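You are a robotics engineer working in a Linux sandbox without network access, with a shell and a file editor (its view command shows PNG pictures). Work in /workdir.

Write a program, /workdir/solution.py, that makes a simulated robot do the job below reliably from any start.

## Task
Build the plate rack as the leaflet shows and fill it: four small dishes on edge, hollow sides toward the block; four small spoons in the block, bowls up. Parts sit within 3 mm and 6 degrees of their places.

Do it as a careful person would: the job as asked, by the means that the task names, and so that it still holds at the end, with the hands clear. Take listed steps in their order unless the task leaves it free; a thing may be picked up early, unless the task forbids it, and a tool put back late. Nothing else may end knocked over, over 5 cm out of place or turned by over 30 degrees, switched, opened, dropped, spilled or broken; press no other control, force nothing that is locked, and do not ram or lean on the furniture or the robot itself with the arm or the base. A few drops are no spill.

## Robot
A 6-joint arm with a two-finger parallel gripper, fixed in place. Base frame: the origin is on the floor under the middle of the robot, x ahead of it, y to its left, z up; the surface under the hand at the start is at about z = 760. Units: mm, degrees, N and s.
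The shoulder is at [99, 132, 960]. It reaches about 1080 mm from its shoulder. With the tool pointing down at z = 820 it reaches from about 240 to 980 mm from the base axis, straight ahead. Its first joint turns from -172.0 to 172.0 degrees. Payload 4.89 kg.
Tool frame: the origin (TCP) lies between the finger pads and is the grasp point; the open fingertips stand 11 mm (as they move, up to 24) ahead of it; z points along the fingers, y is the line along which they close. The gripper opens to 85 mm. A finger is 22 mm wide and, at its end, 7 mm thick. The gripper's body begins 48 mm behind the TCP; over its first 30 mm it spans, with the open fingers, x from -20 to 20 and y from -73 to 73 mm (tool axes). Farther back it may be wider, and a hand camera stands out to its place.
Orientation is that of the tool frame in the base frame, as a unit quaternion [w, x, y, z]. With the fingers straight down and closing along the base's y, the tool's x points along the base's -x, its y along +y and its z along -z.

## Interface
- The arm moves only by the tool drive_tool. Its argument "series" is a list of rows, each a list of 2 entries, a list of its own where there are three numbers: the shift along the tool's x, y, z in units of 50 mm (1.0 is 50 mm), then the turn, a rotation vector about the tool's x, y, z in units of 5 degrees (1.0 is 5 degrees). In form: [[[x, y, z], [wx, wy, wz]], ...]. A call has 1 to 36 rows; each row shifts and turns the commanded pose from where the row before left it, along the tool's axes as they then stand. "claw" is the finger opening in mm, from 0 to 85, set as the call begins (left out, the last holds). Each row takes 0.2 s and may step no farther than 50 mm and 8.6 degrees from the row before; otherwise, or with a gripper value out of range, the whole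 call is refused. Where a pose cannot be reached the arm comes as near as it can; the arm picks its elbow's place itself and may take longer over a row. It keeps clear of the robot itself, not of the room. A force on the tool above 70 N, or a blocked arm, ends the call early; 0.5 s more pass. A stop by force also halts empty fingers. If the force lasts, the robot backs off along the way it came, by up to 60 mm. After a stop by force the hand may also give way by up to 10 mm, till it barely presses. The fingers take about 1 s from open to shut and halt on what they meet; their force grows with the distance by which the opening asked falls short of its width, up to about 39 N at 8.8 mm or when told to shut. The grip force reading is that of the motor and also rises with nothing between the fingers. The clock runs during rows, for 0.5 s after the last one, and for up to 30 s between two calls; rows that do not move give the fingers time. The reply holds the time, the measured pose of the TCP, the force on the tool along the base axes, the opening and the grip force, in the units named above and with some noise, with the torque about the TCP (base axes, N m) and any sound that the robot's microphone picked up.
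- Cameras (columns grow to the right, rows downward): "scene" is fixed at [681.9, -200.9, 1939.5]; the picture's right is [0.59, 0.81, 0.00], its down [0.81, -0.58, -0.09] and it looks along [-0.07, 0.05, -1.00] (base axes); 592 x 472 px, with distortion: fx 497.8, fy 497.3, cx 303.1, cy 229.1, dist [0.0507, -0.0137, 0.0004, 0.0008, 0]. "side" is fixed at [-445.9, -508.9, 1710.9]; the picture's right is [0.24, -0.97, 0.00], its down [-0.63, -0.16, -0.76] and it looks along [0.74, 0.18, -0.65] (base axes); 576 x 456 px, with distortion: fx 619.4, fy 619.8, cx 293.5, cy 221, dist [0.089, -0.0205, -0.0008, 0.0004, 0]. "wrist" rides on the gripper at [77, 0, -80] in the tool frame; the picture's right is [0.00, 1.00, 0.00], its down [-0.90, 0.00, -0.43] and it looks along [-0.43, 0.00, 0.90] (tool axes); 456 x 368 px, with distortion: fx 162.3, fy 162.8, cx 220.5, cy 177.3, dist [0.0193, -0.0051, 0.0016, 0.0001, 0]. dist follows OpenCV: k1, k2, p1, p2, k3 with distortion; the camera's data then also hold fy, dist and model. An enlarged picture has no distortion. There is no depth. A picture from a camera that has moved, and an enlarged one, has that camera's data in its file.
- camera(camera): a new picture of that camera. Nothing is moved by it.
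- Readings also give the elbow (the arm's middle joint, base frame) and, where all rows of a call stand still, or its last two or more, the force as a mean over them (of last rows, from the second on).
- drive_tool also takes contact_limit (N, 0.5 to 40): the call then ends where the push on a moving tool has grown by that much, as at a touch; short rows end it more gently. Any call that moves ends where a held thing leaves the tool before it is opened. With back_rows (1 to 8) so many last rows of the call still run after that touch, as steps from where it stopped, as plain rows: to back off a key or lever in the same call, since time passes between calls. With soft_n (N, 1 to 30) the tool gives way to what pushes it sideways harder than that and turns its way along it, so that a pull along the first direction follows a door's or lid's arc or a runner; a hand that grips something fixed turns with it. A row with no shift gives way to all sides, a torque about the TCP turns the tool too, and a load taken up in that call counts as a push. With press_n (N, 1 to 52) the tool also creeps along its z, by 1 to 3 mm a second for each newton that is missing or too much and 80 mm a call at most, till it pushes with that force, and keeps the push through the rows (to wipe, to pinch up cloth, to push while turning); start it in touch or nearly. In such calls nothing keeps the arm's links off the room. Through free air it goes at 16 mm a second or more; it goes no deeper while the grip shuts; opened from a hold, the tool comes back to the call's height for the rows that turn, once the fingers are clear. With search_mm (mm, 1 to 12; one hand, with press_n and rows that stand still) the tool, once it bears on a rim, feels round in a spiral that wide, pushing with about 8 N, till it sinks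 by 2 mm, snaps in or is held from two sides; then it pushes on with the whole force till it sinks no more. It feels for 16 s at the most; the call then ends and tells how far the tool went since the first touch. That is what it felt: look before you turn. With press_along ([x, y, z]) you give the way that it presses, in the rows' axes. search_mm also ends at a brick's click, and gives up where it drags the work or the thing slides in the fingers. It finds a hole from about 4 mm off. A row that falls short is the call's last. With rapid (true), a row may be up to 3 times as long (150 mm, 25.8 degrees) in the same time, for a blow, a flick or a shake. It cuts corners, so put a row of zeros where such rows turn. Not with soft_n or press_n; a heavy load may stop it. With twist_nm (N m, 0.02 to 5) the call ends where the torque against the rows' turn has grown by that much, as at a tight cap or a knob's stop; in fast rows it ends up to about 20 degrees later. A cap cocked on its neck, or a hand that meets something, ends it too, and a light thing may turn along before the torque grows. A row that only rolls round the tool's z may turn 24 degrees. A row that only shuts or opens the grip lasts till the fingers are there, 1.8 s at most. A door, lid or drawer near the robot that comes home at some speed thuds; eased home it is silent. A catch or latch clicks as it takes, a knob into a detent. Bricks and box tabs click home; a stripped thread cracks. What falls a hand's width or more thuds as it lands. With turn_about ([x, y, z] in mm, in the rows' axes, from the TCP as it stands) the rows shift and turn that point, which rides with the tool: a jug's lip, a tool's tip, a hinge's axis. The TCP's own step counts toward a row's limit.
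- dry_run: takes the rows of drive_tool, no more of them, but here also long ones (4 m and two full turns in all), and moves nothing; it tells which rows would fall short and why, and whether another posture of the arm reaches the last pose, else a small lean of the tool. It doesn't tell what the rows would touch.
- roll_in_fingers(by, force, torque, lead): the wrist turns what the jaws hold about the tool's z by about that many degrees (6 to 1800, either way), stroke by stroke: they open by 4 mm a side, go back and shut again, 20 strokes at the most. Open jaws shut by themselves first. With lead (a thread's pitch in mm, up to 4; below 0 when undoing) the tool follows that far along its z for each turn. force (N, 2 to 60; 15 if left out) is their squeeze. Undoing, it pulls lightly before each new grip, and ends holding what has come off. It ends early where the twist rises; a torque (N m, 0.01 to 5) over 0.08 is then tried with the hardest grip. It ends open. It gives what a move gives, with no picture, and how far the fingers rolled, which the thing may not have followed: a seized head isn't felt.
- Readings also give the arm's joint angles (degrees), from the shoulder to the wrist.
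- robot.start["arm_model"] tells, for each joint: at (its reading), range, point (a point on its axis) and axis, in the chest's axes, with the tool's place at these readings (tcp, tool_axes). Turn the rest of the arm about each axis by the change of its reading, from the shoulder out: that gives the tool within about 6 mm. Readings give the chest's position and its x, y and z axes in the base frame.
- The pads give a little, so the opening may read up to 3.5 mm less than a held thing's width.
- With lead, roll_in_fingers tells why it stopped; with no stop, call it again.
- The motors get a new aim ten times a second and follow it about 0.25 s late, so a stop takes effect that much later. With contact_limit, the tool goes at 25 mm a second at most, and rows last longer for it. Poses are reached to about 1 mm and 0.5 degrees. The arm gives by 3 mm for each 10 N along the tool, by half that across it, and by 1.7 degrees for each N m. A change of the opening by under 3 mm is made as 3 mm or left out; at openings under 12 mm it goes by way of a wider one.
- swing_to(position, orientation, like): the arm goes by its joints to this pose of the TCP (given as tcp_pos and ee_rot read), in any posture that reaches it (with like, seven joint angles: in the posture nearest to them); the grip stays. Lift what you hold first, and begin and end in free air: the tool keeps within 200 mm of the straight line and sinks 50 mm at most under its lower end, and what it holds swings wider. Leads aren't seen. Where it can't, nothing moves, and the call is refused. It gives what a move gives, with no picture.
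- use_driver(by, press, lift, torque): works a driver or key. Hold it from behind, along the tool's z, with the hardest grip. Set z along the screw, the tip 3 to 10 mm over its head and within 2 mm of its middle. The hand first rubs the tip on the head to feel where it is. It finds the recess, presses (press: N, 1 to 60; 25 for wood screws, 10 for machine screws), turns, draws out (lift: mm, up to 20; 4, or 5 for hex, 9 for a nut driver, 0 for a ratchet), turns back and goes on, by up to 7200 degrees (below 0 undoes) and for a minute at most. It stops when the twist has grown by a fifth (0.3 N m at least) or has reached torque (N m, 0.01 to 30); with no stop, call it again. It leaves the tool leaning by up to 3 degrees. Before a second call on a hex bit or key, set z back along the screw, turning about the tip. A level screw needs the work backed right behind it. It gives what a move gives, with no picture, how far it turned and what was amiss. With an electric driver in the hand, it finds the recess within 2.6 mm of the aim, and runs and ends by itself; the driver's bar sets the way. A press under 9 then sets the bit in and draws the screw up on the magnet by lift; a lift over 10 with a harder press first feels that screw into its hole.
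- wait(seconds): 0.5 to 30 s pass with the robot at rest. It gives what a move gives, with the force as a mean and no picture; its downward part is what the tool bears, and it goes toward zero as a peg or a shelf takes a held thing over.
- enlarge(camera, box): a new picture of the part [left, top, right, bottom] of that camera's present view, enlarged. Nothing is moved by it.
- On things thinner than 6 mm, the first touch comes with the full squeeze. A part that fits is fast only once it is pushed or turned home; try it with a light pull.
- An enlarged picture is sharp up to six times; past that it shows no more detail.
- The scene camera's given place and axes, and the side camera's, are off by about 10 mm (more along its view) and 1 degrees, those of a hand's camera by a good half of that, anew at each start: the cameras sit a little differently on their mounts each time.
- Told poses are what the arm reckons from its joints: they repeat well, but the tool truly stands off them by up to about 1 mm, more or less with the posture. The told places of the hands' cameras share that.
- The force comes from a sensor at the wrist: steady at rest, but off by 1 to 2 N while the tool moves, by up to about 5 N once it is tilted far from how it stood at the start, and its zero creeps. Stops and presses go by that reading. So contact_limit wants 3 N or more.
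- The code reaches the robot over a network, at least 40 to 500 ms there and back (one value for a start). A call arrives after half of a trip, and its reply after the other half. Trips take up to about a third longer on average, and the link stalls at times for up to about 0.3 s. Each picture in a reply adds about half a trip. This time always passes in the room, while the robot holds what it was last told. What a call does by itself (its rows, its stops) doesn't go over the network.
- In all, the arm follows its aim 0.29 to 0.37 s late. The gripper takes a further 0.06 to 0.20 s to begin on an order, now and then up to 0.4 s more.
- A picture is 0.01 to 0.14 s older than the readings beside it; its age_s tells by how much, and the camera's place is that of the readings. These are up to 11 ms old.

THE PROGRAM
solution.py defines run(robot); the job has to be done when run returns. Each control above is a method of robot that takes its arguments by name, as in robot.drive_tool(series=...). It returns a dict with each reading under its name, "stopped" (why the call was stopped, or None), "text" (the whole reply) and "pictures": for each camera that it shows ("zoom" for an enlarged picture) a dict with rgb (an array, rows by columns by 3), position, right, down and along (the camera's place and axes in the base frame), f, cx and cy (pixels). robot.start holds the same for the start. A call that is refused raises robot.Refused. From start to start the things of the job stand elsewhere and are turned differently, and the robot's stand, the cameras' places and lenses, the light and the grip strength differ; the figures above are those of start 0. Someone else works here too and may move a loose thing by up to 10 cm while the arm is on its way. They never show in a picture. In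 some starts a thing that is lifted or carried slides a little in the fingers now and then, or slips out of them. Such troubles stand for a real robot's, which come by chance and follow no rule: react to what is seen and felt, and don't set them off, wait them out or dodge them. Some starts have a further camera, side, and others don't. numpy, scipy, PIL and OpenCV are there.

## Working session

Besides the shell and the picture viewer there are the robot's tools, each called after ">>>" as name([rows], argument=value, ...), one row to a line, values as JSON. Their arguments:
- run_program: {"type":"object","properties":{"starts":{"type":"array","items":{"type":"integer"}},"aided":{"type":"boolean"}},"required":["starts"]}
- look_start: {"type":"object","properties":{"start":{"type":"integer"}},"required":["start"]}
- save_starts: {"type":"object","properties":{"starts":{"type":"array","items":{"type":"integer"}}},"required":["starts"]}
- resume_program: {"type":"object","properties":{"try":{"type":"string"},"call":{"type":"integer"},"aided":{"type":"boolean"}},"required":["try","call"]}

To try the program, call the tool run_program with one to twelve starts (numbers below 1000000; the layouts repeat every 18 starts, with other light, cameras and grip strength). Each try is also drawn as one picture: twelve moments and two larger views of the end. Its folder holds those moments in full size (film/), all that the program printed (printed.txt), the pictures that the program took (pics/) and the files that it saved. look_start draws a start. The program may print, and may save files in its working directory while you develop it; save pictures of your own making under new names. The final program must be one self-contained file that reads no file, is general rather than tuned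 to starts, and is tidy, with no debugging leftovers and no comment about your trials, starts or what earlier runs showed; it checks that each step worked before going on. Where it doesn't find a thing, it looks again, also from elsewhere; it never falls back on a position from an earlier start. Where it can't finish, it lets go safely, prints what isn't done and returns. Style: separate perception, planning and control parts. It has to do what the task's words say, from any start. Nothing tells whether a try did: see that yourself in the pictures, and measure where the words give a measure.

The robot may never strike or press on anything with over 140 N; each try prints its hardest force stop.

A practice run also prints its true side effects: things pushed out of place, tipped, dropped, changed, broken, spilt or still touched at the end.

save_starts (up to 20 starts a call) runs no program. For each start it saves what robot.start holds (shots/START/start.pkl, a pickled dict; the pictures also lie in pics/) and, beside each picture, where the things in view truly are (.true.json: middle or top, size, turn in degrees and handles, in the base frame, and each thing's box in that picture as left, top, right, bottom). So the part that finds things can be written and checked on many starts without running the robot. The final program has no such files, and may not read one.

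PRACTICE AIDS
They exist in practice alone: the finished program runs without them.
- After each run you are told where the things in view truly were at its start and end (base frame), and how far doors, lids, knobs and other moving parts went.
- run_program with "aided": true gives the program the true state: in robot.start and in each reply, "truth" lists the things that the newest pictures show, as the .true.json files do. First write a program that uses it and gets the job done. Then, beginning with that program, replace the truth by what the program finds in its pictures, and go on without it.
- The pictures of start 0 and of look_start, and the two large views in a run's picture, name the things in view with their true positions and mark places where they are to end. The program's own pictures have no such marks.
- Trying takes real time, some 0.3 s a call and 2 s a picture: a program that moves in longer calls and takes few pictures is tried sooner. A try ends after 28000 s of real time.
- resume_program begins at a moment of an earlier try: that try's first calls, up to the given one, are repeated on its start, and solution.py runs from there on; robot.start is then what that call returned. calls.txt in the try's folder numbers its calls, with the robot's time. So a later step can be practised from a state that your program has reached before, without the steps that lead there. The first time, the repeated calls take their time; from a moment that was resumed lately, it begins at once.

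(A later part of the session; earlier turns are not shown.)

View /workdir/pics/m0.png

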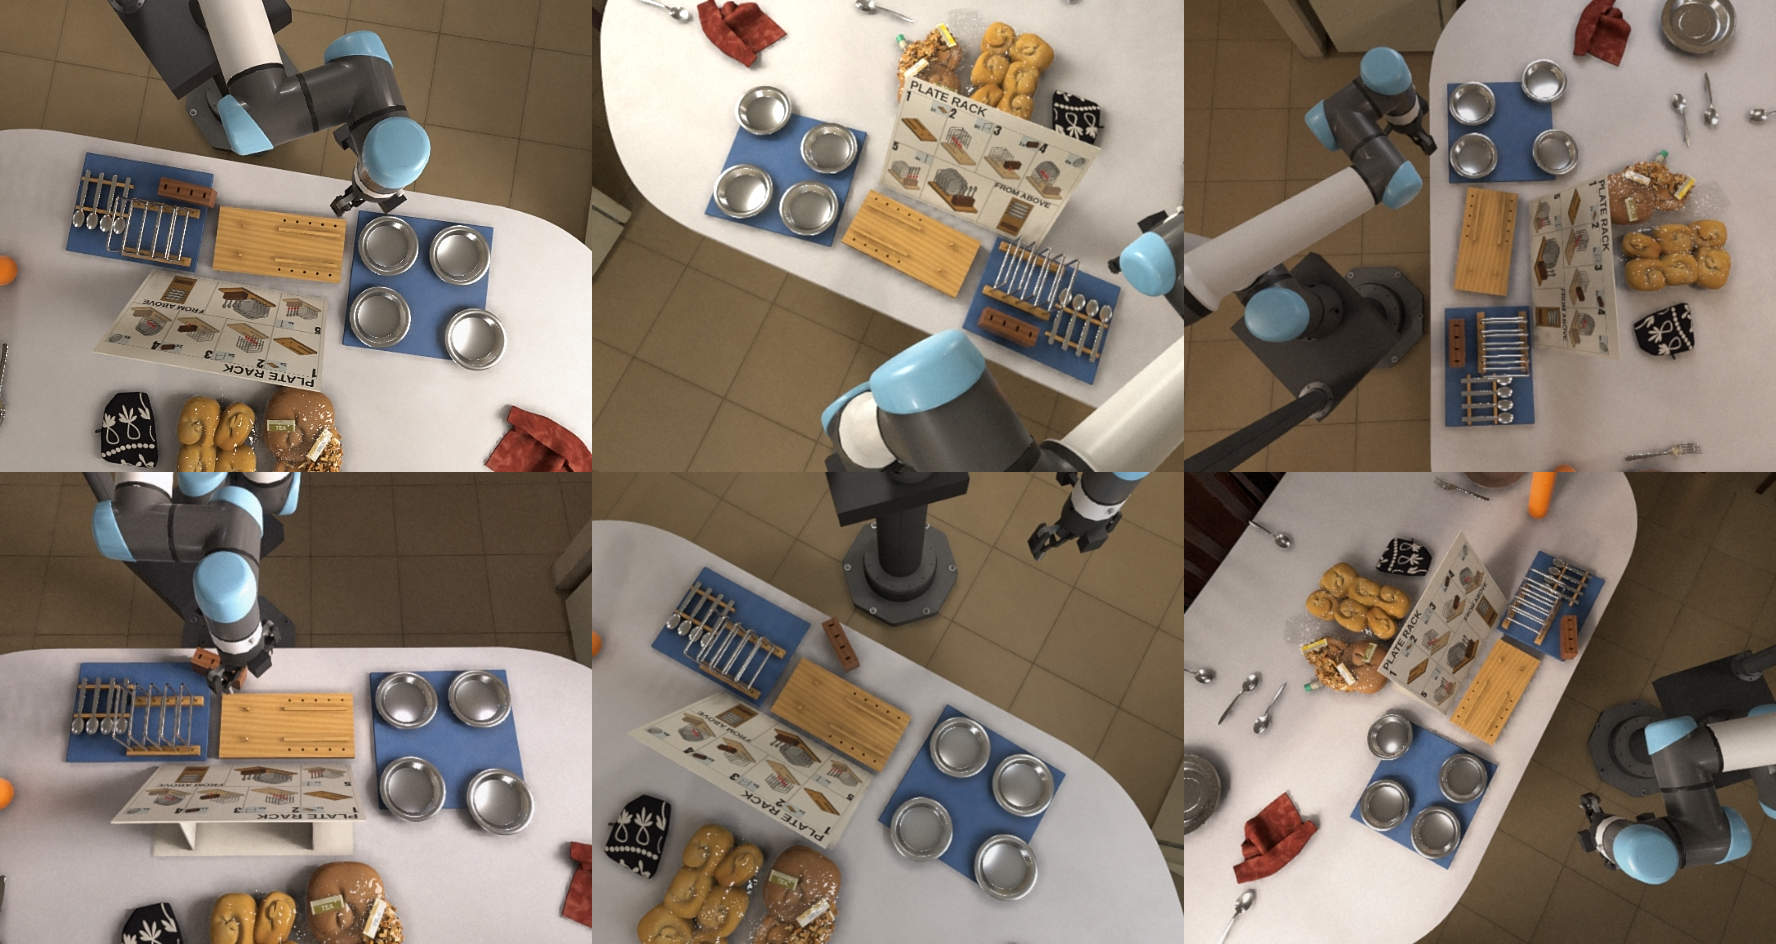

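View /workdir/pics/m1.png

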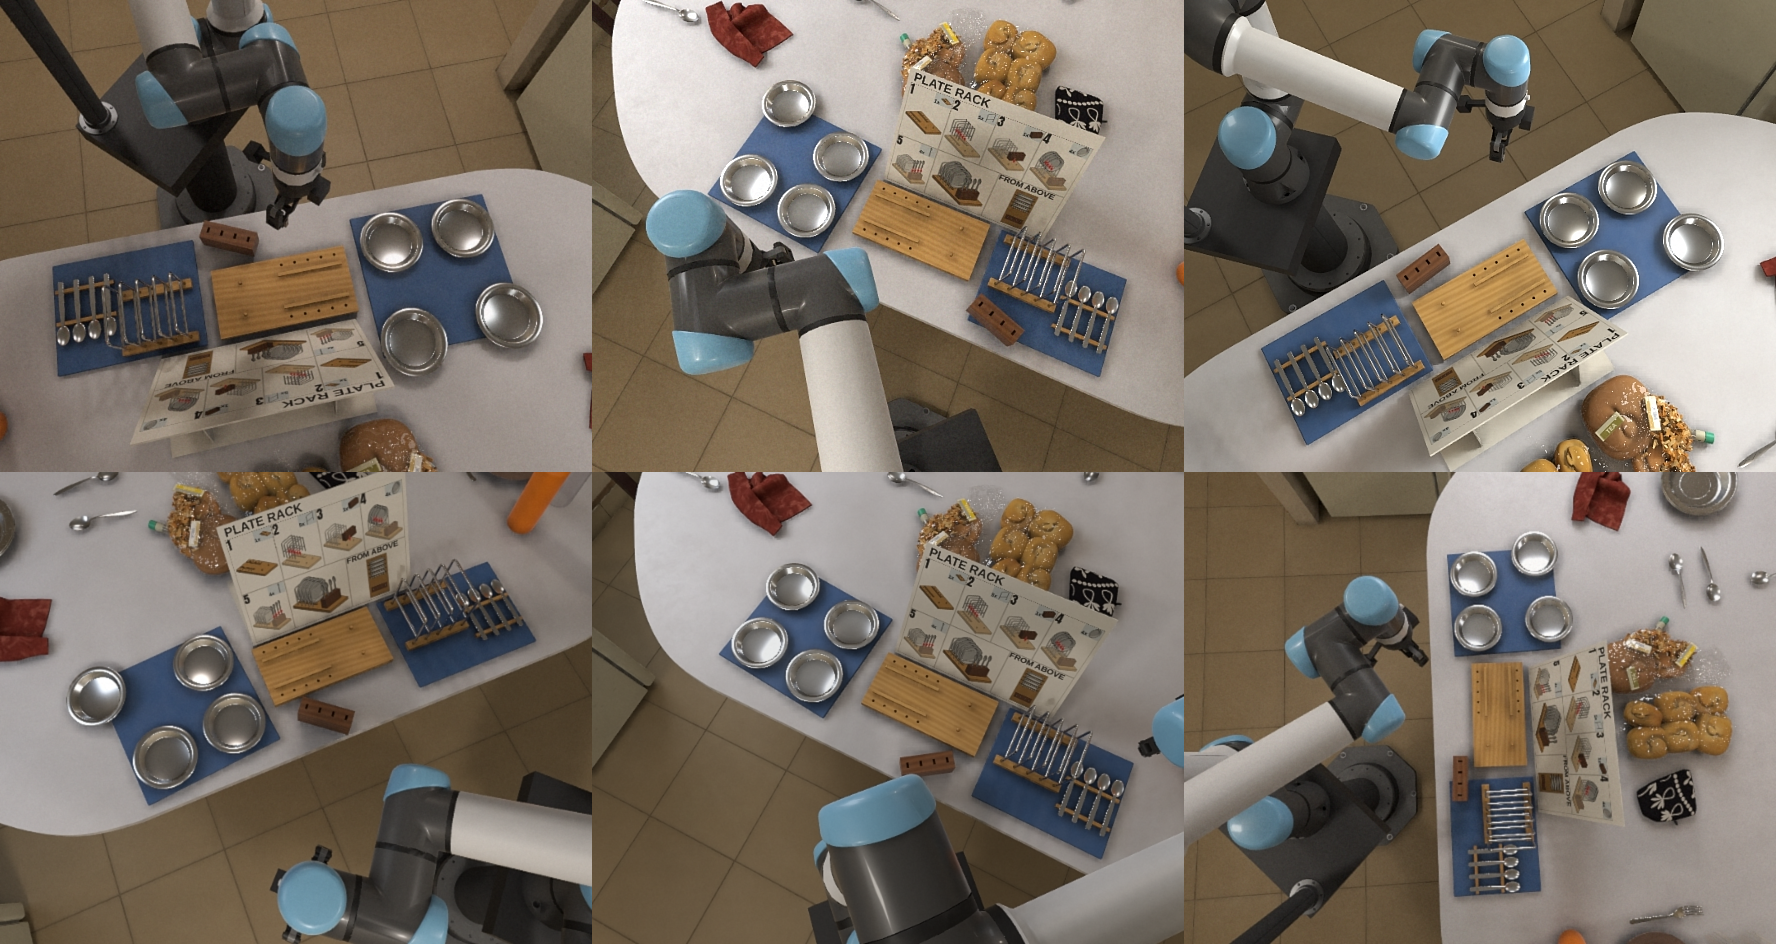

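View /workdir/pics/m2.png

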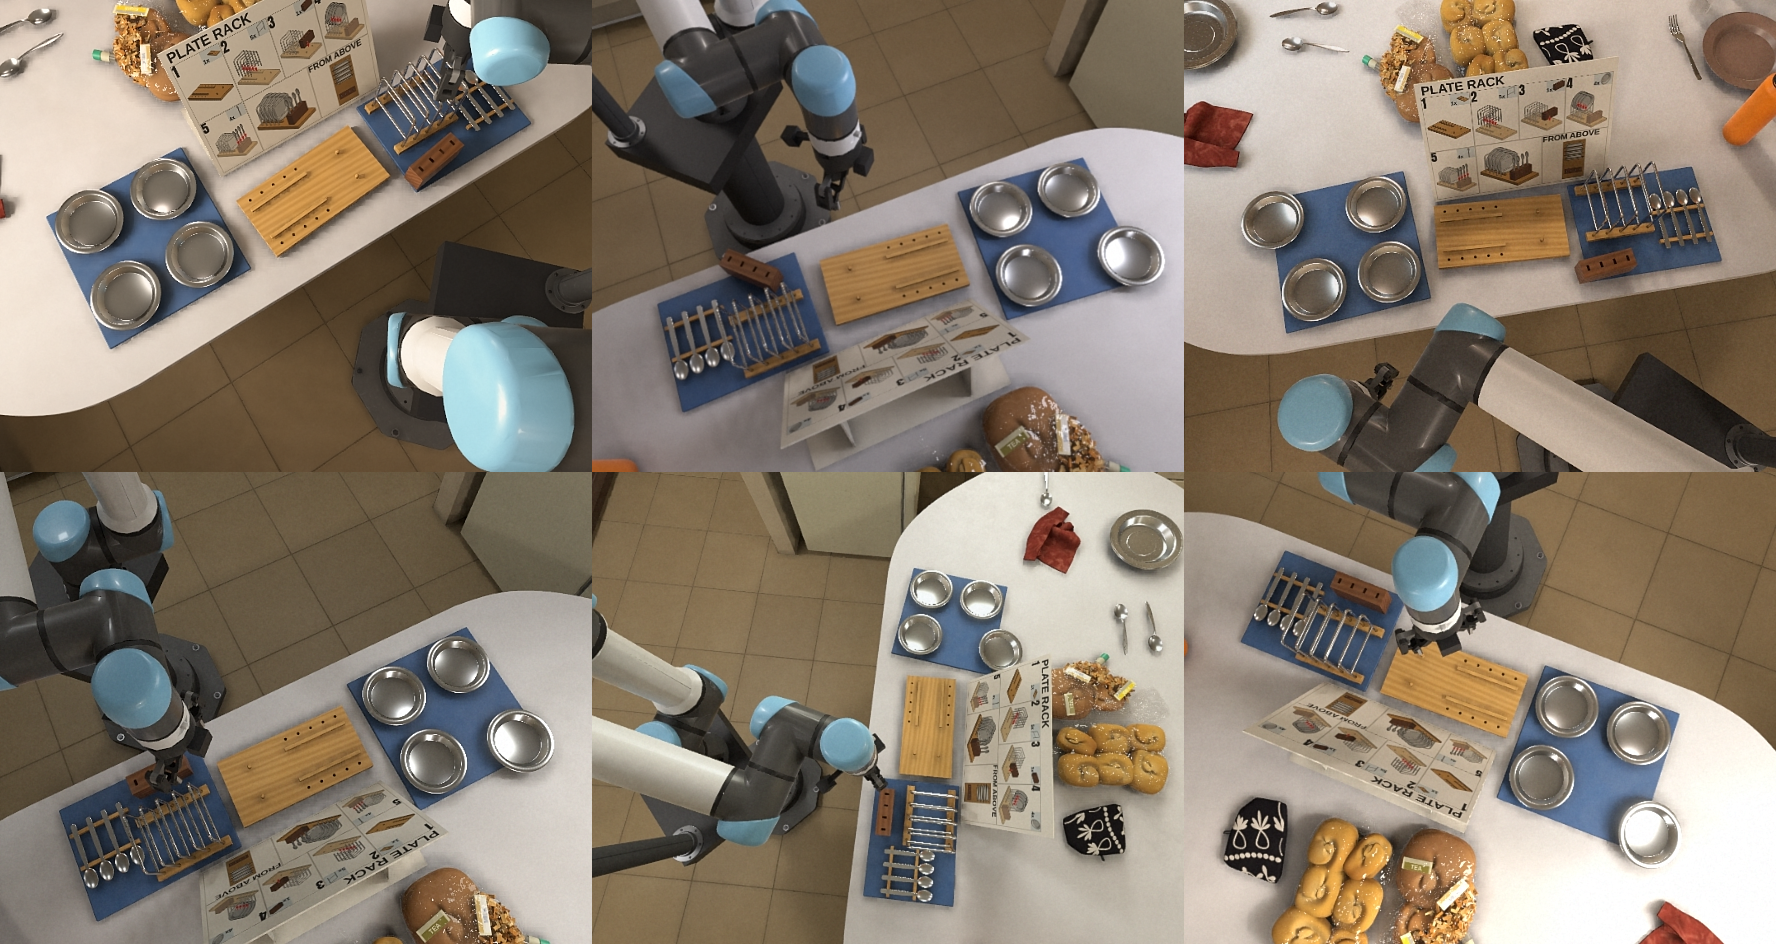

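```bash
cd /workdir; cat > tab.py <<'E'
import pickle, json, numpy as np, glob
for s in range(18):
    th={}
    for c in ('scene','side','wrist'):
        t=json.load(open(f'shots/{s}/pics/000_{c}.true.json'))
        for x in t['things']: th[(x['name'],tuple(x['centre']))]=x
    d=pickle.load(open(f'shots/{s}/start.pkl','rb'))
    print('---',s,d['tcp_pos'],d['joint angles'],np.round(d['arm_model']['point'][1]), d['chest position'])
    out={}
    for (n,c),x in th.items(): out.setdefault(n,[]).append(x)
    for n,l in out.items():
        if n in('wire divider','small steel spoon'): l=l[:1]
        print('  ',n[-12:],' | '.join(f"{int(x['centre'][0])},{int(x['centre'][1])},{int(x['centre'][2])} y{int(x['yaw'])} t{x['tilt']}" for x in l),end=';')
    print()
E
python3 tab.py
cat > solution.py <<'E'
import numpy as np
def run(robot):
    print(robot.start.keys())
    r=robot.enlarge(camera='side',box=[300,60,480,260])
    print(r['text']); print({k:(v if k!='rgb' else v.shape) for k,v in r['pictures']['zoom'].items()})
    r=robot.enlarge(camera='side',box=[270,210,450,400])
    r=robot.enlarge(camera='side',box=[210,160,350,280])
    r=robot.enlarge(camera='side',box=[160,85,310,200])
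    r=robot.enlarge(camera='scene',box=[60,150,220,280])
    r=robot.enlarge(camera='scene',box=[205,190,355,300])
    r=robot.enlarge(camera='scene',box=[340,200,430,290])
    print(r['text']); print({k:(v if k!='rgb' else v.shape) for k,v in r['pictures']['zoom'].items()})
    r=robot.drive_tool(series=[[[0,0,0],[0,0,0]]])
    print(r['text']); print(r.keys(), r['pictures'].keys())
E
```

```text
--- 0 [637.5, -31.7, 1094.6] [-16.5, 9.9, 0.0, 86.2, 96.0, 90.0, -16.6] [ 99. 132.   0.] [-0.1, 0.1, 960.1]
   te rack base 606,-216,776 y-131 t0;   wire divider 464,-384,833 y-135 t3;   l steel dish 868,112,777 y47 t0 | 755,-10,777 y47 t0 | 1042,26,777 y57 t0 | 877,-122,777 y47 t0;   spoon block 386,-321,798 y-48 t0;    steel spoon 318,-464,778 y-135 t0;   e blue board 873,-5,764 y-133 t0;
--- 1 [293.4, -556.7, 1016.2] [-80.1, 15.4, 0.0, 91.1, 106.4, 90.0, -79.9] [196.  24.   0.] [0.1, -0.3, 959.9]
   te rack base 533,-216,776 y-138 t0;   wire divider 394,-384,833 y-135 t3;   l steel dish 800,118,777 y54 t0 | 702,-15,777 y54 t0 | 995,7,777 y132 t0 | 836,-114,777 y54 t0;   spoon block 267,-337,798 y-45 t0;    steel spoon 248,-464,778 y-135 t0;   l blue board 279,-442,771 y-135 t0;
--- 2 [556.4, 68.6, 1027.6] [-7.6, 1.1, 0.0, 106.0, 107.1, 90.0, -7.6] [ 78. 137.   0.] [0.0, 0.1, 960.0]
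   te rack base 526,-202,776 y-144 t0;   wire divider 394,-384,833 y-135 t3;   l steel dish 800,118,777 y45 t0 | 683,0,777 y45 t0 | 1005,10,777 y-126 t0 | 859,-168,777 y48 t8;   spoon block 267,-337,798 y-45 t0;    steel spoon 248,-464,778 y-135 t0;   e blue board 801,0,764 y-135 t0;
--- 3 [488.9, -265.3, 1054.6] [-47.2, 0.6, 0.0, 102.5, 103.0, 90.0, -47.2] [161.  94.   0.] [-0.0, -0.2, 960.0]
   te rack base 544,-233,776 y-135 t0;   wire divider 394,-384,833 y-135 t3;   l steel dish 811,118,777 y46 t0 | 696,-1,777 y46 t0 | 986,-35,777 y-113 t0 | 838,-145,777 y53 t0;   spoon block 342,-253,796 y-66 t6;    steel spoon 248,-464,778 y-135 t0;   rack leaflet 626,-413,893 y-135 t0;
--- 4 [515.9, 152.2, 1080.6] [2.3, -3.5, 0.0, 102.5, 99.0, 90.0, 2.2] [ 55. 138.   0.] [-0.1, 0.1, 959.9]
   te rack base 651,-339,776 y-135 t0;   wire divider 500,-490,833 y-135 t3;   l steel dish 926,21,777 y43 t0 | 804,-92,777 y43 t0 | 1085,-74,777 y-145 t0 | 957,-231,777 y52 t0;   spoon block 491,-296,790 y101 t0;    steel spoon 354,-570,778 y-135 t0;
--- 5 [554.8, 75.3, 1030.5] [-6.9, 0.9, 0.0, 105.7, 106.6, 89.9, -6.8] [ 77. 137.   0.] [0.1, 0.1, 960.1]
   te rack base 643,-330,776 y-137 t0;   wire divider 500,-490,833 y-135 t3;   l steel dish 929,10,777 y46 t0 | 814,-109,777 y46 t0 | 1048,-105,777 y46 t0 | 984,-290,776 y-141 t9;   spoon block 381,-417,798 y162 t0;    steel spoon 353,-570,778 y-135 t0;
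--- 6 [473.4, -165.5, 1041.1] [-39.3, -7.4, 0.0, 112.0, 104.6, 90.0, -39.3] [147. 107.   0.] [-0.1, 0.1, 960.1]
   te rack base 509,-269,776 y-135 t0;   wire divider 358,-420,833 y-135 t3;   l steel dish 765,73,777 y45 t0 | 648,-44,777 y45 t0 | 938,-48,777 y80 t0 | 798,-208,777 y-124 t0;   spoon block 344,-240,790 y110 t0;    steel spoon 212,-499,778 y-135 t0;   rack leaflet 590,-449,893 y-135 t0;
--- 7 [509.8, 81.4, 1093.8] [-6.8, -7.1, 0.0, 103.8, 96.7, 90.0, -6.8] [ 76. 137.   0.] [0.1, 0.1, 959.9]
   te rack base 580,-269,776 y-135 t0;   wire divider 429,-420,833 y-135 t3;   l steel dish 852,81,777 y40 t0 | 724,-25,777 y40 t0 | 1025,-77,777 y-34 t0 | 831,-152,777 y40 t0;   spoon block 315,-332,798 y-64 t0;    steel spoon 283,-499,778 y-135 t0;
--- 8 [585.9, 113.8, 1038.4] [-2.1, 5.8, 0.0, 99.3, 105.0, 90.1, -2.1] [ 65. 138.   0.] [-0.0, -0.1, 960.0]
   te rack base 615,-163,776 y-135 t0;   wire divider 464,-314,833 y-135 t3;   l steel dish 880,183,777 y45 t0 | 762,67,777 y45 t0 | 1053,85,777 y61 t0 | 878,-51,777 y45 t0;   spoon block 463,-136,790 y-38 t0;    steel spoon 318,-393,778 y-135 t0;   e blue board 879,66,764 y-135 t0;
--- 9 [525.2, 195.0, 1005.9] [7.4, 2.5, 0.0, 107.8, 110.3, 90.0, 7.4] [ 42. 137.   0.] [-0.1, -0.1, 960.0]
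   te rack base 686,-304,776 y-135 t0;   wire divider 535,-455,833 y-135 t3;   l steel dish 912,56,777 y50 t0 | 806,-71,777 y50 t0 | 1120,-12,776 y9 t9 | 933,-178,777 y50 t0;   spoon block 622,-162,790 y96 t0;    steel spoon 389,-535,778 y-135 t0;
--- 10 [223.7, -555.4, 1113.3] [-87.0, 9.7, 0.0, 83.7, 93.5, 90.0, -86.9] [198.   7.   0.] [0.1, 0.0, 960.1]
   te rack base 509,-269,776 y-135 t0;   wire divider 358,-420,833 y-135 t3;   l steel dish 794,83,777 y39 t0 | 665,-22,777 y39 t0 | 924,-37,777 y-50 t0 | 770,-150,777 y39 t0;   spoon block 365,-206,790 y169 t0;    steel spoon 212,-499,778 y-135 t0;   lid 173,-817,997 y45 t0;
--- 11 [559.4, 31.6, 1033.9] [-11.9, 0.8, 0.0, 105.4, 106.1, 90.0, -11.9] [ 88. 135.   0.] [-0.0, 0.2, 960.1]
   te rack base 613,-225,776 y-136 t0;   wire divider 464,-384,833 y-135 t3;   l steel dish 876,110,777 y46 t0 | 762,-11,777 y46 t0 | 1046,17,777 y62 t0 | 923,-149,777 y174 t0;   spoon block 404,-267,797 y132 t7;    steel spoon 318,-464,778 y-135 t0;   e blue board 879,-8,764 y-134 t0;
--- 12 [270.7, -399.7, 1095.8] [-79.5, -7.9, 0.0, 104.2, 96.4, 89.9, -79.5] [196.  25.   0.] [0.0, -0.1, 960.1]
   te rack base 452,-272,776 y-130 t0;   wire divider 323,-455,833 y-135 t3;   l steel dish 767,39,777 y44 t0 | 647,-76,777 y44 t0 | 890,-91,777 y44 t0 | 762,-195,777 y44 t0;   spoon block 216,-383,798 y-36 t0;    steel spoon 177,-535,778 y-135 t0;   l blue board 209,-513,771 y-135 t0;
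--- 13 [534.6, -211.5, 1063.5] [-38.9, 2.5, 0.0, 99.2, 101.7, 90.0, -39.0] [147. 107.   0.] [-0.0, 0.0, 960.1]
   te rack base 638,-246,776 y-140 t0;   wire divider 500,-420,833 y-135 t3;   l steel dish 935,93,777 y39 t0 | 806,-12,777 y39 t0 | 1101,-14,777 y-35 t0 | 911,-141,777 y39 t0;   spoon block 357,-366,798 y-90 t0;    steel spoon 353,-499,778 y-135 t0;   rack leaflet 732,-449,893 y-135 t0;
--- 14 [530.3, 180.4, 1046.9] [5.6, 0.7, 0.0, 103.4, 104.2, 90.0, 5.6] [ 47. 137.   0.] [0.2, 0.0, 960.0]
   te rack base 571,-263,776 y-138 t0;   wire divider 429,-420,833 y-135 t3;   l steel dish 825,89,777 y49 t0 | 717,-37,777 y49 t0 | 1008,22,777 y-136 t0 | 843,-145,777 y49 t0;   spoon block 332,-323,798 y-40 t0;    steel spoon 283,-499,778 y-135 t0;
--- 15 [489.0, -356.8, 1089.8] [-53.7, 7.2, 0.0, 90.1, 97.3, 90.0, -53.7] [171.  82.   0.] [-0.0, -0.0, 960.1]
   te rack base 629,-259,776 y-136 t0;   wire divider 500,-420,833 y-135 t3;   l steel dish 907,74,777 y45 t0 | 789,-44,777 y45 t0 | 1071,-59,777 y-24 t0 | 907,-161,777 y45 t0;   spoon block 373,-373,798 y-45 t0;    steel spoon 354,-499,778 y-135 t0;   rack leaflet 732,-449,893 y-135 t0;
--- 16 [409.3, -332.8, 1027.9] [-59.7, -1.5, 0.0, 108.6, 107.1, 90.0, -59.7] [179.  70.   0.] [-0.1, 0.0, 960.0]
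   te rack base 625,-332,776 y-134 t0;   wire divider 500,-490,833 y-135 t3;   l steel dish 928,7,777 y37 t0 | 795,-93,777 y37 t0 | 1028,-126,777 y37 t0 | 954,-294,775 y-147 t8;   spoon block 373,-443,798 y-45 t0;    steel spoon 354,-570,778 y-135 t0;   l blue board 385,-548,771 y-135 t0;
--- 17 [517.0, -285.4, 1077.0] [-46.4, 4.8, 0.0, 94.7, 99.5, 90.0, -46.4] [160.  95.   0.] [-0.0, -0.1, 959.8]
   te rack base 538,-295,776 y-133 t0;   wire divider 394,-455,833 y-135 t3;   l steel dish 799,35,777 y46 t0 | 685,-85,777 y46 t0 | 1003,-38,776 y-98 t8 | 805,-199,777 y46 t0;   spoon block 267,-408,798 y-45 t0;    steel spoon 248,-535,778 y-135 t0;   rack leaflet 632,-482,893 y-135 t0;
```

>>> run_program(starts=[0], aided=true)

```text
start 0: the program ran to its end; ended at 4 s after 8 calls; force stops 0; side effects: none; picture: runs/002_start0/film.png
truly, at the start (base frame, mm): plate rack base middle [606.0, -216.0, 776.0], turned -131.0 degrees; wire divider middle [464.0, -384.0, 833.0], turned -135.0 degrees; wire divider middle [442.0, -407.0, 833.0], turned -135.0 degrees; wire divider middle [419.0, -429.0, 833.0], turned -135.0 degrees; wire divider middle [396.0, -452.0, 833.0], turned -135.0 degrees; wire divider middle [374.0, -475.0, 833.0], turned -135.0 degrees; small steel dish middle [868.0, 112.0, 777.0], turned 47.0 degrees; small steel dish middle [755.0, -10.0, 777.0], turned 47.0 degrees; small steel dish middle [1042.0, 26.0, 777.0], turned 57.0 degrees; small steel dish middle [877.0, -122.0, 777.0], turned 47.0 degrees; spoon block middle [386.0, -321.0, 798.0], turned -48.0 degrees; small steel spoon middle [318.0, -464.0, 778.0], turned -135.0 degrees; small steel spoon middle [296.0, -487.0, 778.0], turned -135.0 degrees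; small steel spoon middle [273.0, -509.0, 778.0], turned -135.0 degrees; small steel spoon middle [250.0, -532.0, 778.0], turned -135.0 degrees; large blue board middle [873.0, -5.0, 764.0], turned -133.0 degrees
truly, at the end (base frame, mm): plate rack base middle [606.0, -216.0, 776.0], turned -131.0 degrees; wire divider middle [464.0, -384.0, 833.0], turned -135.0 degrees; wire divider middle [442.0, -407.0, 833.0], turned -135.0 degrees; wire divider middle [419.0, -429.0, 833.0], turned -135.0 degrees; wire divider middle [396.0, -452.0, 833.0], turned -135.0 degrees; wire divider middle [374.0, -475.0, 833.0], turned -135.0 degrees; small steel dish middle [868.0, 112.0, 777.0], turned 47.0 degrees; small steel dish middle [755.0, -10.0, 777.0], turned 47.0 degrees; small steel dish middle [1042.0, 26.0, 777.0], turned 57.0 degrees; small steel dish middle [877.0, -122.0, 777.0], turned 47.0 degrees; spoon block middle [386.0, -321.0, 798.0], turned -48.0 degrees; small steel spoon middle [318.0, -464.0, 778.0], turned -135.0 degrees; small steel spoon middle [296.0, -487.0, 778.0], turned -135.0 degrees; small steel spoon middle [273.0, -509.0, 778.0], turned -135.0 degrees; small steel spoon middle [250.0, -532.0, 778.0], turned -135.0 degrees; large blue board middle [873.0, -5.0, 764.0], turned -133.0 degrees
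dict_keys(['stopped', 'text', 'clock', 'tcp_pos', 'ee_rot', 'wrist_force', 'moment', 'width', 'grip_force', 'joint angles', 'elbow', 'chest position', 'chest axes', 'truth', 'pictures', 'arm_model'])
2.29 times; it has an f, cx and cy of its own
{'position': array([-445.9, -508.9, 1710.9]), 'right': array([ 0.2426, -0.9701,  0.    ]), 'down': array([-0.6308, -0.1578, -0.7598]), 'along': array([ 0.7371,  0.1843, -0.6502]), 'f': 1415.8, 'cx': 69.2, 'cy': 365.3, 'age_s': 0.036, 'rgb': (454, 576, 3)}
5.29 times; it has an f, cx and cy of its own
{'position': array([ 681.9, -200.9, 1939.5]), 'right': array([0.5861, 0.8102, 0.    ]), 'down': array([ 0.8071, -0.5839, -0.0876]), 'along': array([-0.071 ,  0.0513, -0.9962]), 'f': 2633.8, 'cx': -136.1, 'cy': 154.0, 'age_s': 0.03, 'rgb': (476, 592, 3)}
clock: 4.2
tcp_pos: [637.5, -31.7, 1094.6]
ee_rot: [-0.001, 0.0, 1.0, 0.0]
wrist_force: [0.3, 0.0, 0.1]
mean force: [0.02, -0.03, 0.0]
moment: [0.0, 0.04, 0.0]
width: 85.1
grip_force: 0.0
joint angles: [-16.5, 9.9, 0.0, 86.2, 96.0, 90.0, -16.6]
elbow: [132.0, -14.0, 1378.9]
joints allow a turn about the tool's z of: [190.0, -150.0]
chest position: [-0.1, 0.1, 960.1]
chest axes: [[1.0, 0.0, 0.0], [0.0, 1.0, 0.0], [0.0, 0.0, 1.0]]
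dict_keys(['stopped', 'text', 'clock', 'tcp_pos', 'ee_rot', 'wrist_force', 'mean force', 'moment', 'width', 'grip_force', 'joint angles', 'elbow', "joints allow a turn about the tool's z of", 'chest position', 'chest axes', 'truth', 'pictures']) dict_keys([])
```

```bash
cd /workdir; ls -R runs | head -70; cat runs/002_start0/calls.txt
```

```text
runs:
002_start0

runs/002_start0:
calls.txt
film
film.png
pics
printed.txt
solution.py

runs/002_start0/film:
00_0s.png
01_0s.png
02_0s.png
03_0s.png
04_0s.png
05_0s.png
06_4s.png
07_4s.png
08_4s.png
09_4s.png
10_4s.png
11_4s.png

runs/002_start0/pics:
000_scene.json
000_scene.png
000_side.json
000_side.png
000_wrist.json
000_wrist.png
001_zoom.json
001_zoom.png
002_zoom.json
002_zoom.png
003_zoom.json
003_zoom.png
004_zoom.json
004_zoom.png
005_zoom.json
005_zoom.png
006_zoom.json
006_zoom.png
007_zoom.json
007_zoom.png
1 0.2 s enlarge
2 0.6 s enlarge
3 1.1 s enlarge
4 1.5 s enlarge
5 2.0 s enlarge
6 2.4 s enlarge
7 2.9 s enlarge
8 4.2 s drive_tool
```

View /workdir/runs/002_start0/film.png

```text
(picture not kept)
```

```bash
cd /workdir; cat > mont.py <<'E'
import sys
from PIL import Image, ImageDraw
def mont(files,out,cols=3,scale=1.0,label=True):
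    ims=[Image.open(f).convert('RGB') for f in files]
    if scale!=1: ims=[i.resize((int(i.width*scale),int(i.height*scale)),Image.LANCZOS) for i in ims]
    w=max(i.width for i in ims); h=max(i.height for i in ims)
    rows=(len(ims)+cols-1)//cols
    W=Image.new('RGB',(w*min(cols,len(ims)),h*rows))
    for k,i in enumerate(ims):
        if label: ImageDraw.Draw(i).text((3,3),files[k].split('/')[-1],fill=(255,255,0))
        W.paste(i,((k%cols)*w,(k//cols)*h))
    W.save(out)
if __name__=='__main__':
    mont(sys.argv[4:],sys.argv[1],int(sys.argv[2]),float(sys.argv[3]))
E
python3 mont.py pics/a.png 3 1 runs/002_start0/pics/00[1-6]_zoom.png
```

```text
(no output)
```

View /workdir/pics/a.png

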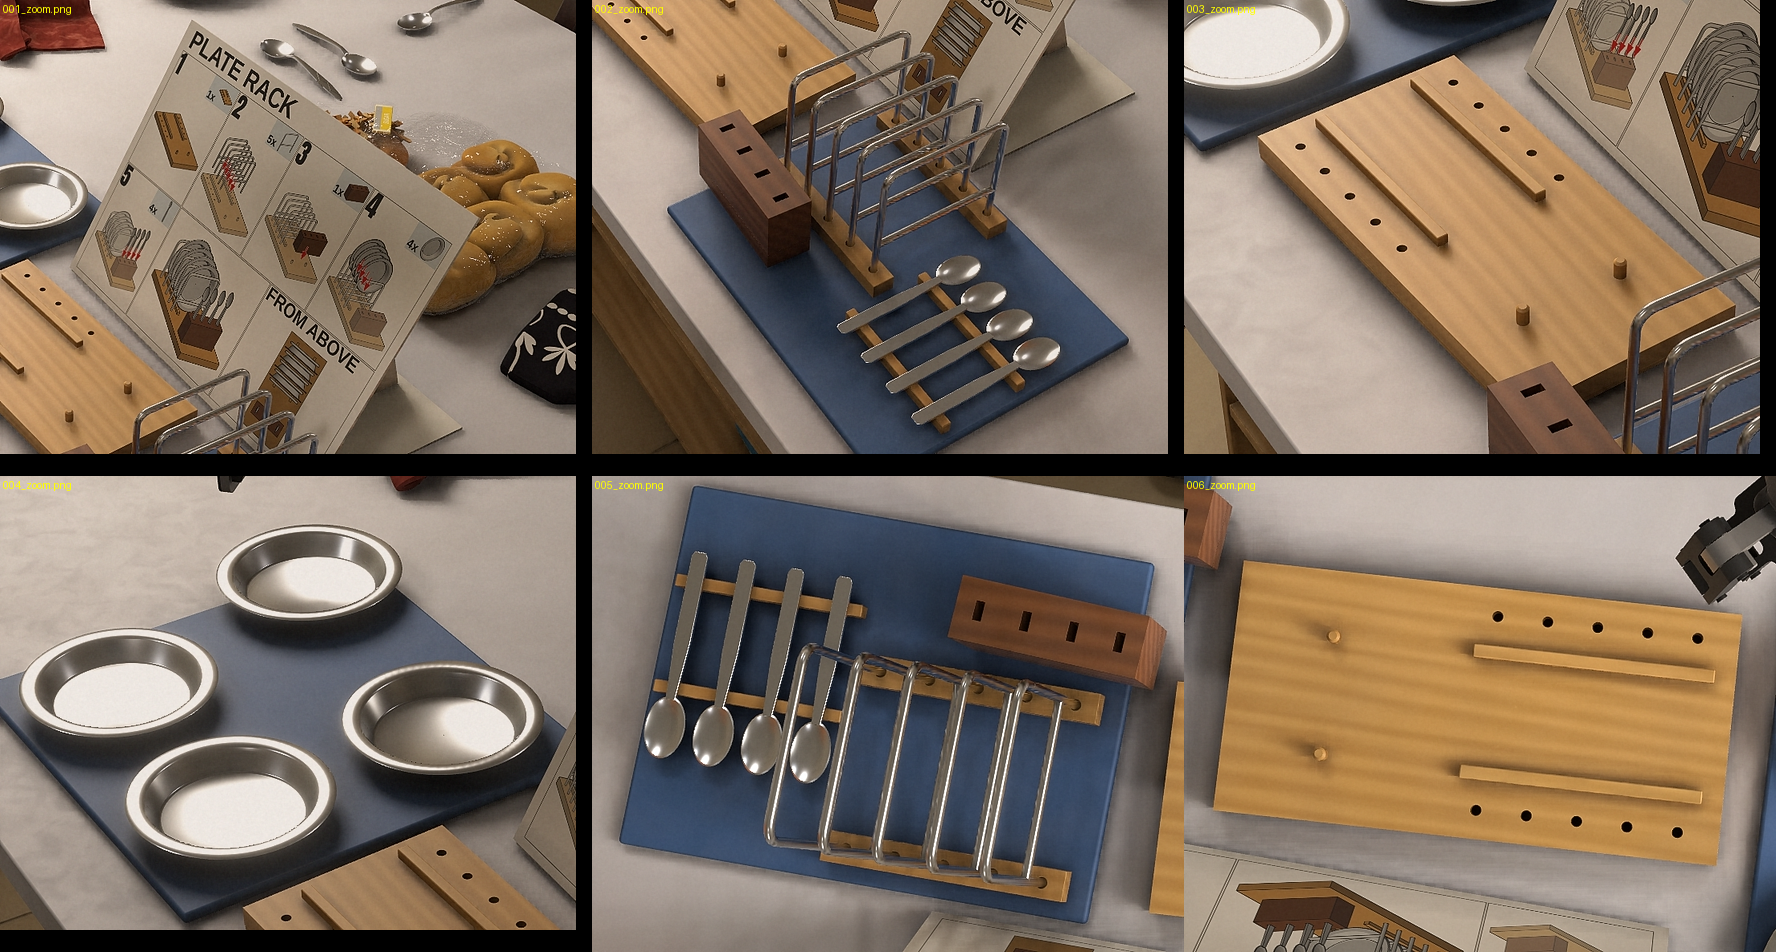

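```bash
cd /workdir; cat > solution.py <<'E'
import numpy as np
def run(robot):
    for cy in (112,165):
        for cx in (265,315,365,405):
            robot.enlarge(camera='scene',box=[cx-40,cy-32-(cx-265)*0.1,cx+40,cy+32-(cx-265)*0.1])
E
```

```text
(no output)
```

>>> run_program(starts=[14])

```text
start 14: the program ran to its end; ended at 5 s after 8 calls; force stops 0; side effects: none; picture: runs/003_start14/film.png
truly, at the start (base frame, mm): plate rack base middle [571.0, -263.0, 776.0], turned -138.0 degrees; wire divider middle [429.0, -420.0, 833.0], turned -135.0 degrees; wire divider middle [406.0, -442.0, 833.0], turned -135.0 degrees; wire divider middle [384.0, -465.0, 833.0], turned -135.0 degrees; wire divider middle [361.0, -487.0, 833.0], turned -135.0 degrees; wire divider middle [338.0, -510.0, 833.0], turned -135.0 degrees; small steel dish middle [825.0, 89.0, 777.0], turned 49.0 degrees; small steel dish middle [717.0, -37.0, 777.0], turned 49.0 degrees; small steel dish middle [1008.0, 22.0, 777.0], turned -136.0 degrees; small steel dish middle [843.0, -145.0, 777.0], turned 49.0 degrees; spoon block middle [332.0, -323.0, 798.0], turned -40.0 degrees; small steel spoon middle [283.0, -499.0, 778.0], turned -135.0 degrees; small steel spoon middle [260.0, -522.0, 778.0], turned -135.0 degrees; small steel spoon middle [238.0, -545.0, 778.0], turned -135.0 degrees; small steel spoon middle [215.0, -567.0, 778.0], turned -135.0 degrees
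truly, at the end (base frame, mm): plate rack base middle [571.0, -263.0, 776.0], turned -138.0 degrees; wire divider middle [429.0, -420.0, 833.0], turned -135.0 degrees; wire divider middle [406.0, -442.0, 833.0], turned -135.0 degrees; wire divider middle [384.0, -465.0, 833.0], turned -135.0 degrees; wire divider middle [361.0, -487.0, 833.0], turned -135.0 degrees; wire divider middle [338.0, -510.0, 833.0], turned -135.0 degrees; small steel dish middle [825.0, 89.0, 777.0], turned 49.0 degrees; small steel dish middle [717.0, -37.0, 777.0], turned 49.0 degrees; small steel dish middle [1008.0, 22.0, 777.0], turned -136.0 degrees; small steel dish middle [843.0, -145.0, 777.0], turned 49.0 degrees; spoon block middle [332.0, -323.0, 798.0], turned -40.0 degrees; small steel spoon middle [283.0, -499.0, 778.0], turned -135.0 degrees; small steel spoon middle [260.0, -522.0, 778.0], turned -135.0 degrees; small steel spoon middle [238.0, -545.0, 778.0], turned -135.0 degrees; small steel spoon middle [215.0, -567.0, 778.0], turned -135.0 degrees
```

>>> look_start(start=9)

```text
clock: 0.0
tcp_pos: [525.2, 195.0, 1005.9]
ee_rot: [0.0, 0.0, 1.0, 0.0]
wrist_force: [0.0, 0.0, 0.0]
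moment: [0.0, 0.0, 0.0]
width: 85.3
grip_force: 0.0
joint angles: [7.4, 2.5, 0.0, 107.8, 110.3, 90.0, 7.4]
elbow: [77.9, 8.9, 1385.1]
chest position: [-0.1, -0.1, 960.0]
chest axes: [[1.0, -0.0002, 0.0], [0.0002, 1.0, 0.0], [0.0, 0.0, 1.0]]
pictures: runs/004_start9/pics/000_scene.png, runs/004_start9/pics/000_wrist.png, runs/004_start9/pics/000_side.png
```

```bash
cd /workdir; python3 mont.py pics/a.png 4 0.8 runs/003_start14/pics/00[1-8]_zoom.png
```

```text
(no output)
```

View /workdir/pics/a.png

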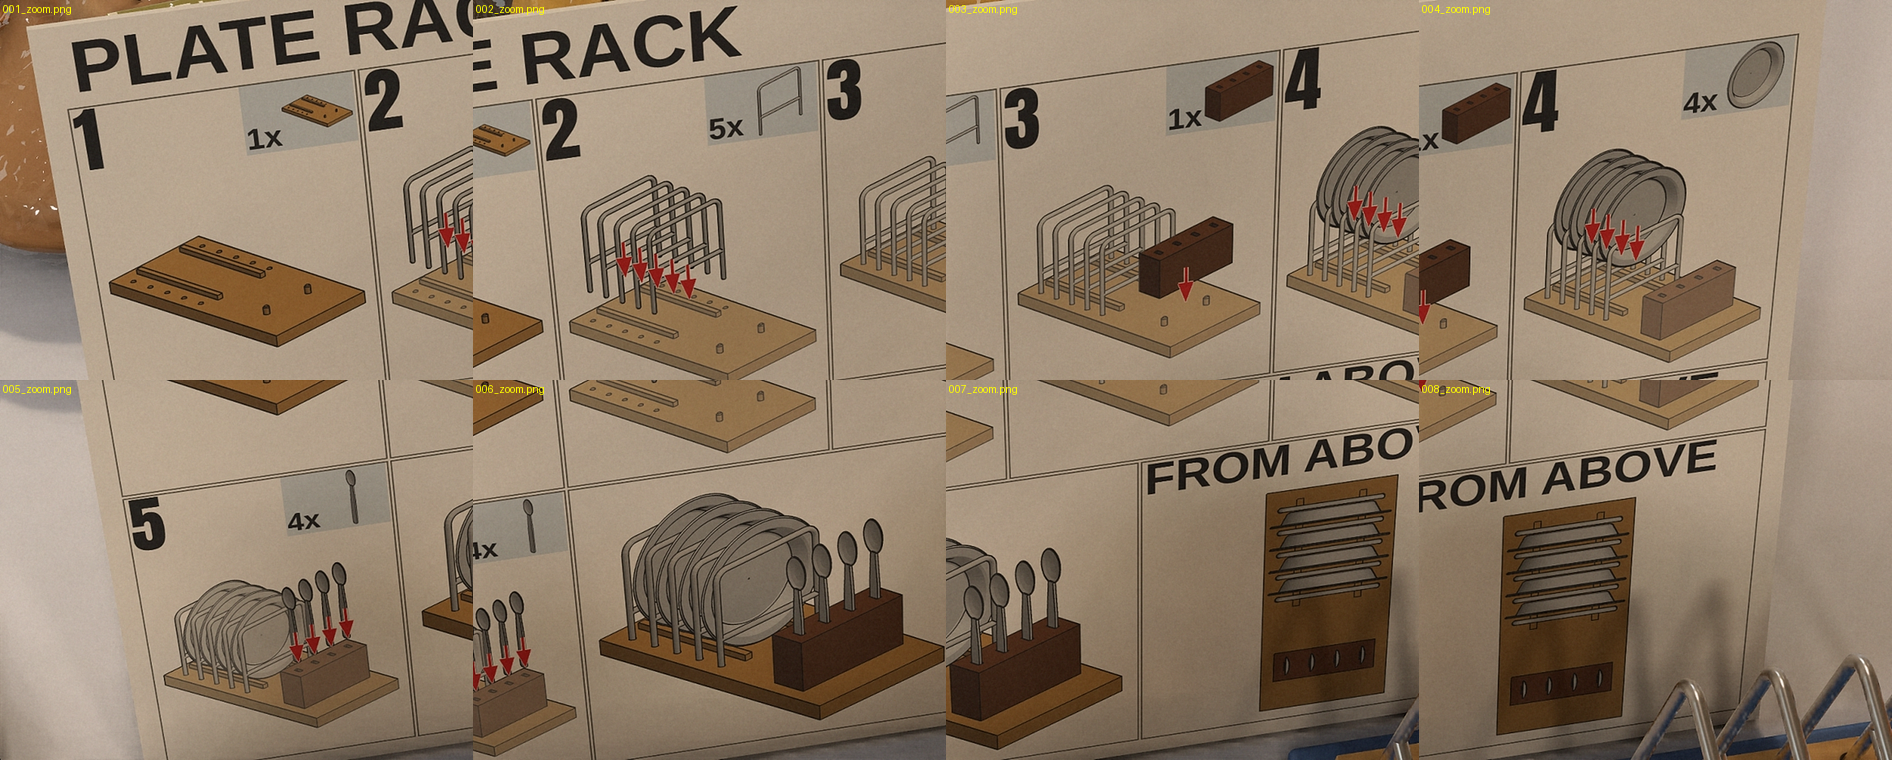

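```bash
mkdir -p /workdir/dev && cd /workdir && cat > dev/lib0.py <<'E'
import numpy as np, cv2, pickle
from scipy.spatial.transform import Rotation as Rot
np.set_printoptions(precision=2,suppress=True,linewidth=160)
Z=np.array([0,0,1.])
def unit(v): v=np.asarray(v,float); return v/np.linalg.norm(v)
def pose(R,p):
    T=np.eye(4); T[:3,:3]=R; T[:3,3]=p; return T
def rot(axis,deg): return Rot.from_rotvec(unit(axis)*np.radians(deg)).as_matrix()
def frame_zx(z,x):
    z=unit(z); x=unit(np.asarray(x,float)-z*np.dot(x,z)); return np.c_[x,np.cross(z,x),z]
def rpose(r):
    w,x,y,z=r['ee_rot']; return pose(Rot.from_quat([x,y,z,w]).as_matrix(),r['tcp_pos'])
U=unit([-1,-1,0]); V=unit([1,-1,0])
class Arm:
    def __init__(s,robot): s.robot=robot; s.r=robot.start; s.log=[]
    @property
    def T(s): return rpose(s.r)
    def rows(s,T0,T1,step=40,turn=7):
        rv=Rot.from_matrix(T0[:3,:3].T@T1[:3,:3]).as_rotvec(); d=T1[:3,3]-T0[:3,3]
        n=int(max(1,np.ceil(np.linalg.norm(d)/step),np.ceil(np.degrees(np.linalg.norm(rv))/turn)))
        out=[]
        for i in range(n):
            R=T0[:3,:3]@Rot.from_rotvec(rv*i/n).as_matrix()
            out.append([(R.T@d/n/50).tolist(),(np.degrees(rv)/n/5).tolist()])
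        return out
    def go(s,T,step=40,turn=7,say=True,**kw):
        rows=s.rows(s.T,T,step,turn)
        while rows:
            s.r=s.robot.drive_tool(series=rows[:36],**kw); rows=rows[36:]
            if s.r['stopped']: break
        if say:
            E=np.linalg.inv(T)@s.T
            print('t%.1f'%s.r['clock'],'err',s.T[:3,3]-T[:3,3],np.degrees(Rot.from_matrix(E[:3,:3]).as_rotvec()),'F',s.r['wrist_force'],'w',s.r['width'],s.r['grip_force'],s.r['stopped'] or '')
        return s.r
    def hold(s,n=1,**kw):
        s.r=s.robot.drive_tool(series=[[[0,0,0],[0,0,0]]]*n,**kw); return s.r
    def pic(s,cam='wrist',box=None):
        if box is None: p=s.robot.camera(camera=cam)['pictures'][cam]
        else: p=s.robot.enlarge(camera=cam,box=[float(b) for b in box])['pictures']['zoom']
        p=dict(p); p['T']=s.T; p['cam']=cam; p['width']=s.r['width']; s.log.append(p); return p
    def save(s): pickle.dump(s.log,open('log.pkl','wb'))
def project(p,X):
    X=np.atleast_2d(X)-p['position']; c=np.c_[X@p['right'],X@p['down'],X@p['along']]
    x,y=c[:,0]/c[:,2],c[:,1]/c[:,2]
    if 'dist' in p:
        k1,k2,p1,p2,k3=p['dist']; r2=x*x+y*y; g=1+k1*r2+k2*r2**2+k3*r2**3
        x,y=x*g+2*p1*x*y+p2*(r2+2*x*x),y*g+p1*(r2+2*y*y)+2*p2*x*y
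    return np.c_[p['cx']+p['f']*x,p['cy']+p.get('fy',p['f'])*y]
def boxof(p,X,m=3):
    q=project(p,X); h,w=p['rgb'].shape[:2]
    return [max(0,q[:,0].min()-m),max(0,q[:,1].min()-m),min(w,q[:,0].max()+m),min(h,q[:,1].max()+m)]
def things(robot,name): return [t for t in robot.start['truth'] if t['name']==name]
CAM=pose(np.c_[[0,1,0],unit([-.903,0,-.43]),unit([-.43,0,.903])],[77,0,-80])
def lookpose(target,dist,along,up):
    along=unit(along); down=-unit(np.asarray(up,float)-along*np.dot(up,along)); right=np.cross(down,along)
    return pose(np.c_[right,down,along],np.asarray(target)-along*dist)@np.linalg.inv(CAM)
E
cat > dev/e1.py <<'E'
def run(robot):
    a=Arm(robot)
    print(type(robot.start['truth']), str(robot.start['truth'])[:300])
    B=np.array([606,-216,780.])
    def zoomat(c,r,n=1):
        p=a.pic()
        a.pic('wrist',boxof(p,[c+U*i*r[0]+V*j*r[1] for i in(-1,1) for j in (-1,1)]))
        return p
    a.go(pose(frame_zx(-Z,-V),B+[0,0,300]-V*60))
    a.hold(2); print(a.r['text'])
    a.go(pose(frame_zx(-Z,-V),B+[0,0,130]-V*20))
    zoomat(B-U*70,(85,85)); zoomat(B+U*70,(85,85))
    a.go(pose(frame_zx(-Z,-V),B+[0,0,130]-V*20))
    a.go(pose(frame_zx(-Z,-V),B+[0,0,130]-V*20))
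    a.go(pose(frame_zx(-Z,-V),B+[0,0,130]-V*20+U*0.5))
    a.go(pose(frame_zx(-Z,-V),B+[0,0,130]-V*20+U*1.0))
    a.go(pose(frame_zx(-Z,-V),B+[0,0,50]-V*20-U*70),claw=0)
    zoomat(B-U*70,(85,85))
    a.pic('side',boxof(robot.start['pictures']['side'],[a.T[:3,3]+[0,0,130]+U*70,a.T[:3,3]-[0,0,40]-U*70]))
    a.go(pose(frame_zx(-Z,-V),B+[0,0,200]-V*20+U*70),claw=85)
    D=np.array([419,-429,830.])
    a.go(pose(frame_zx(-Z,-V),D+[0,0,170]-V*20))
    zoomat(D,(100,100))
    a.go(pose(frame_zx(-Z,-V),D+[0,0,110]-V*20+U*64))
    zoomat(D+U*64,(60,100))
    S=np.array([284,-498,778.])
    a.go(pose(frame_zx(-Z,-V),S+[0,0,150]-V*20))
    zoomat(S,(80,80))
    K=np.array([386,-321,828.])
    a.go(pose(frame_zx(-Z,-V),K+[0,0,150]-V*20))
    a.go(pose(frame_zx(-Z,-V),K+[0,0,60]-V*30))
    zoomat(K,(70,40))
    a.go(pose(frame_zx(-Z,-V),K+[0,0,150]-V*20))
    P=np.array([755,-10,780.])
    a.go(pose(frame_zx(-Z,-V),P+[0,0,200]-V*20))
    a.go(pose(frame_zx(-Z,-V),P+[0,0,90]-V*20))
    zoomat(P,(75,75))
    a.save()
E
cat dev/lib0.py dev/e1.py > solution.py
```

```text
(no output)
```

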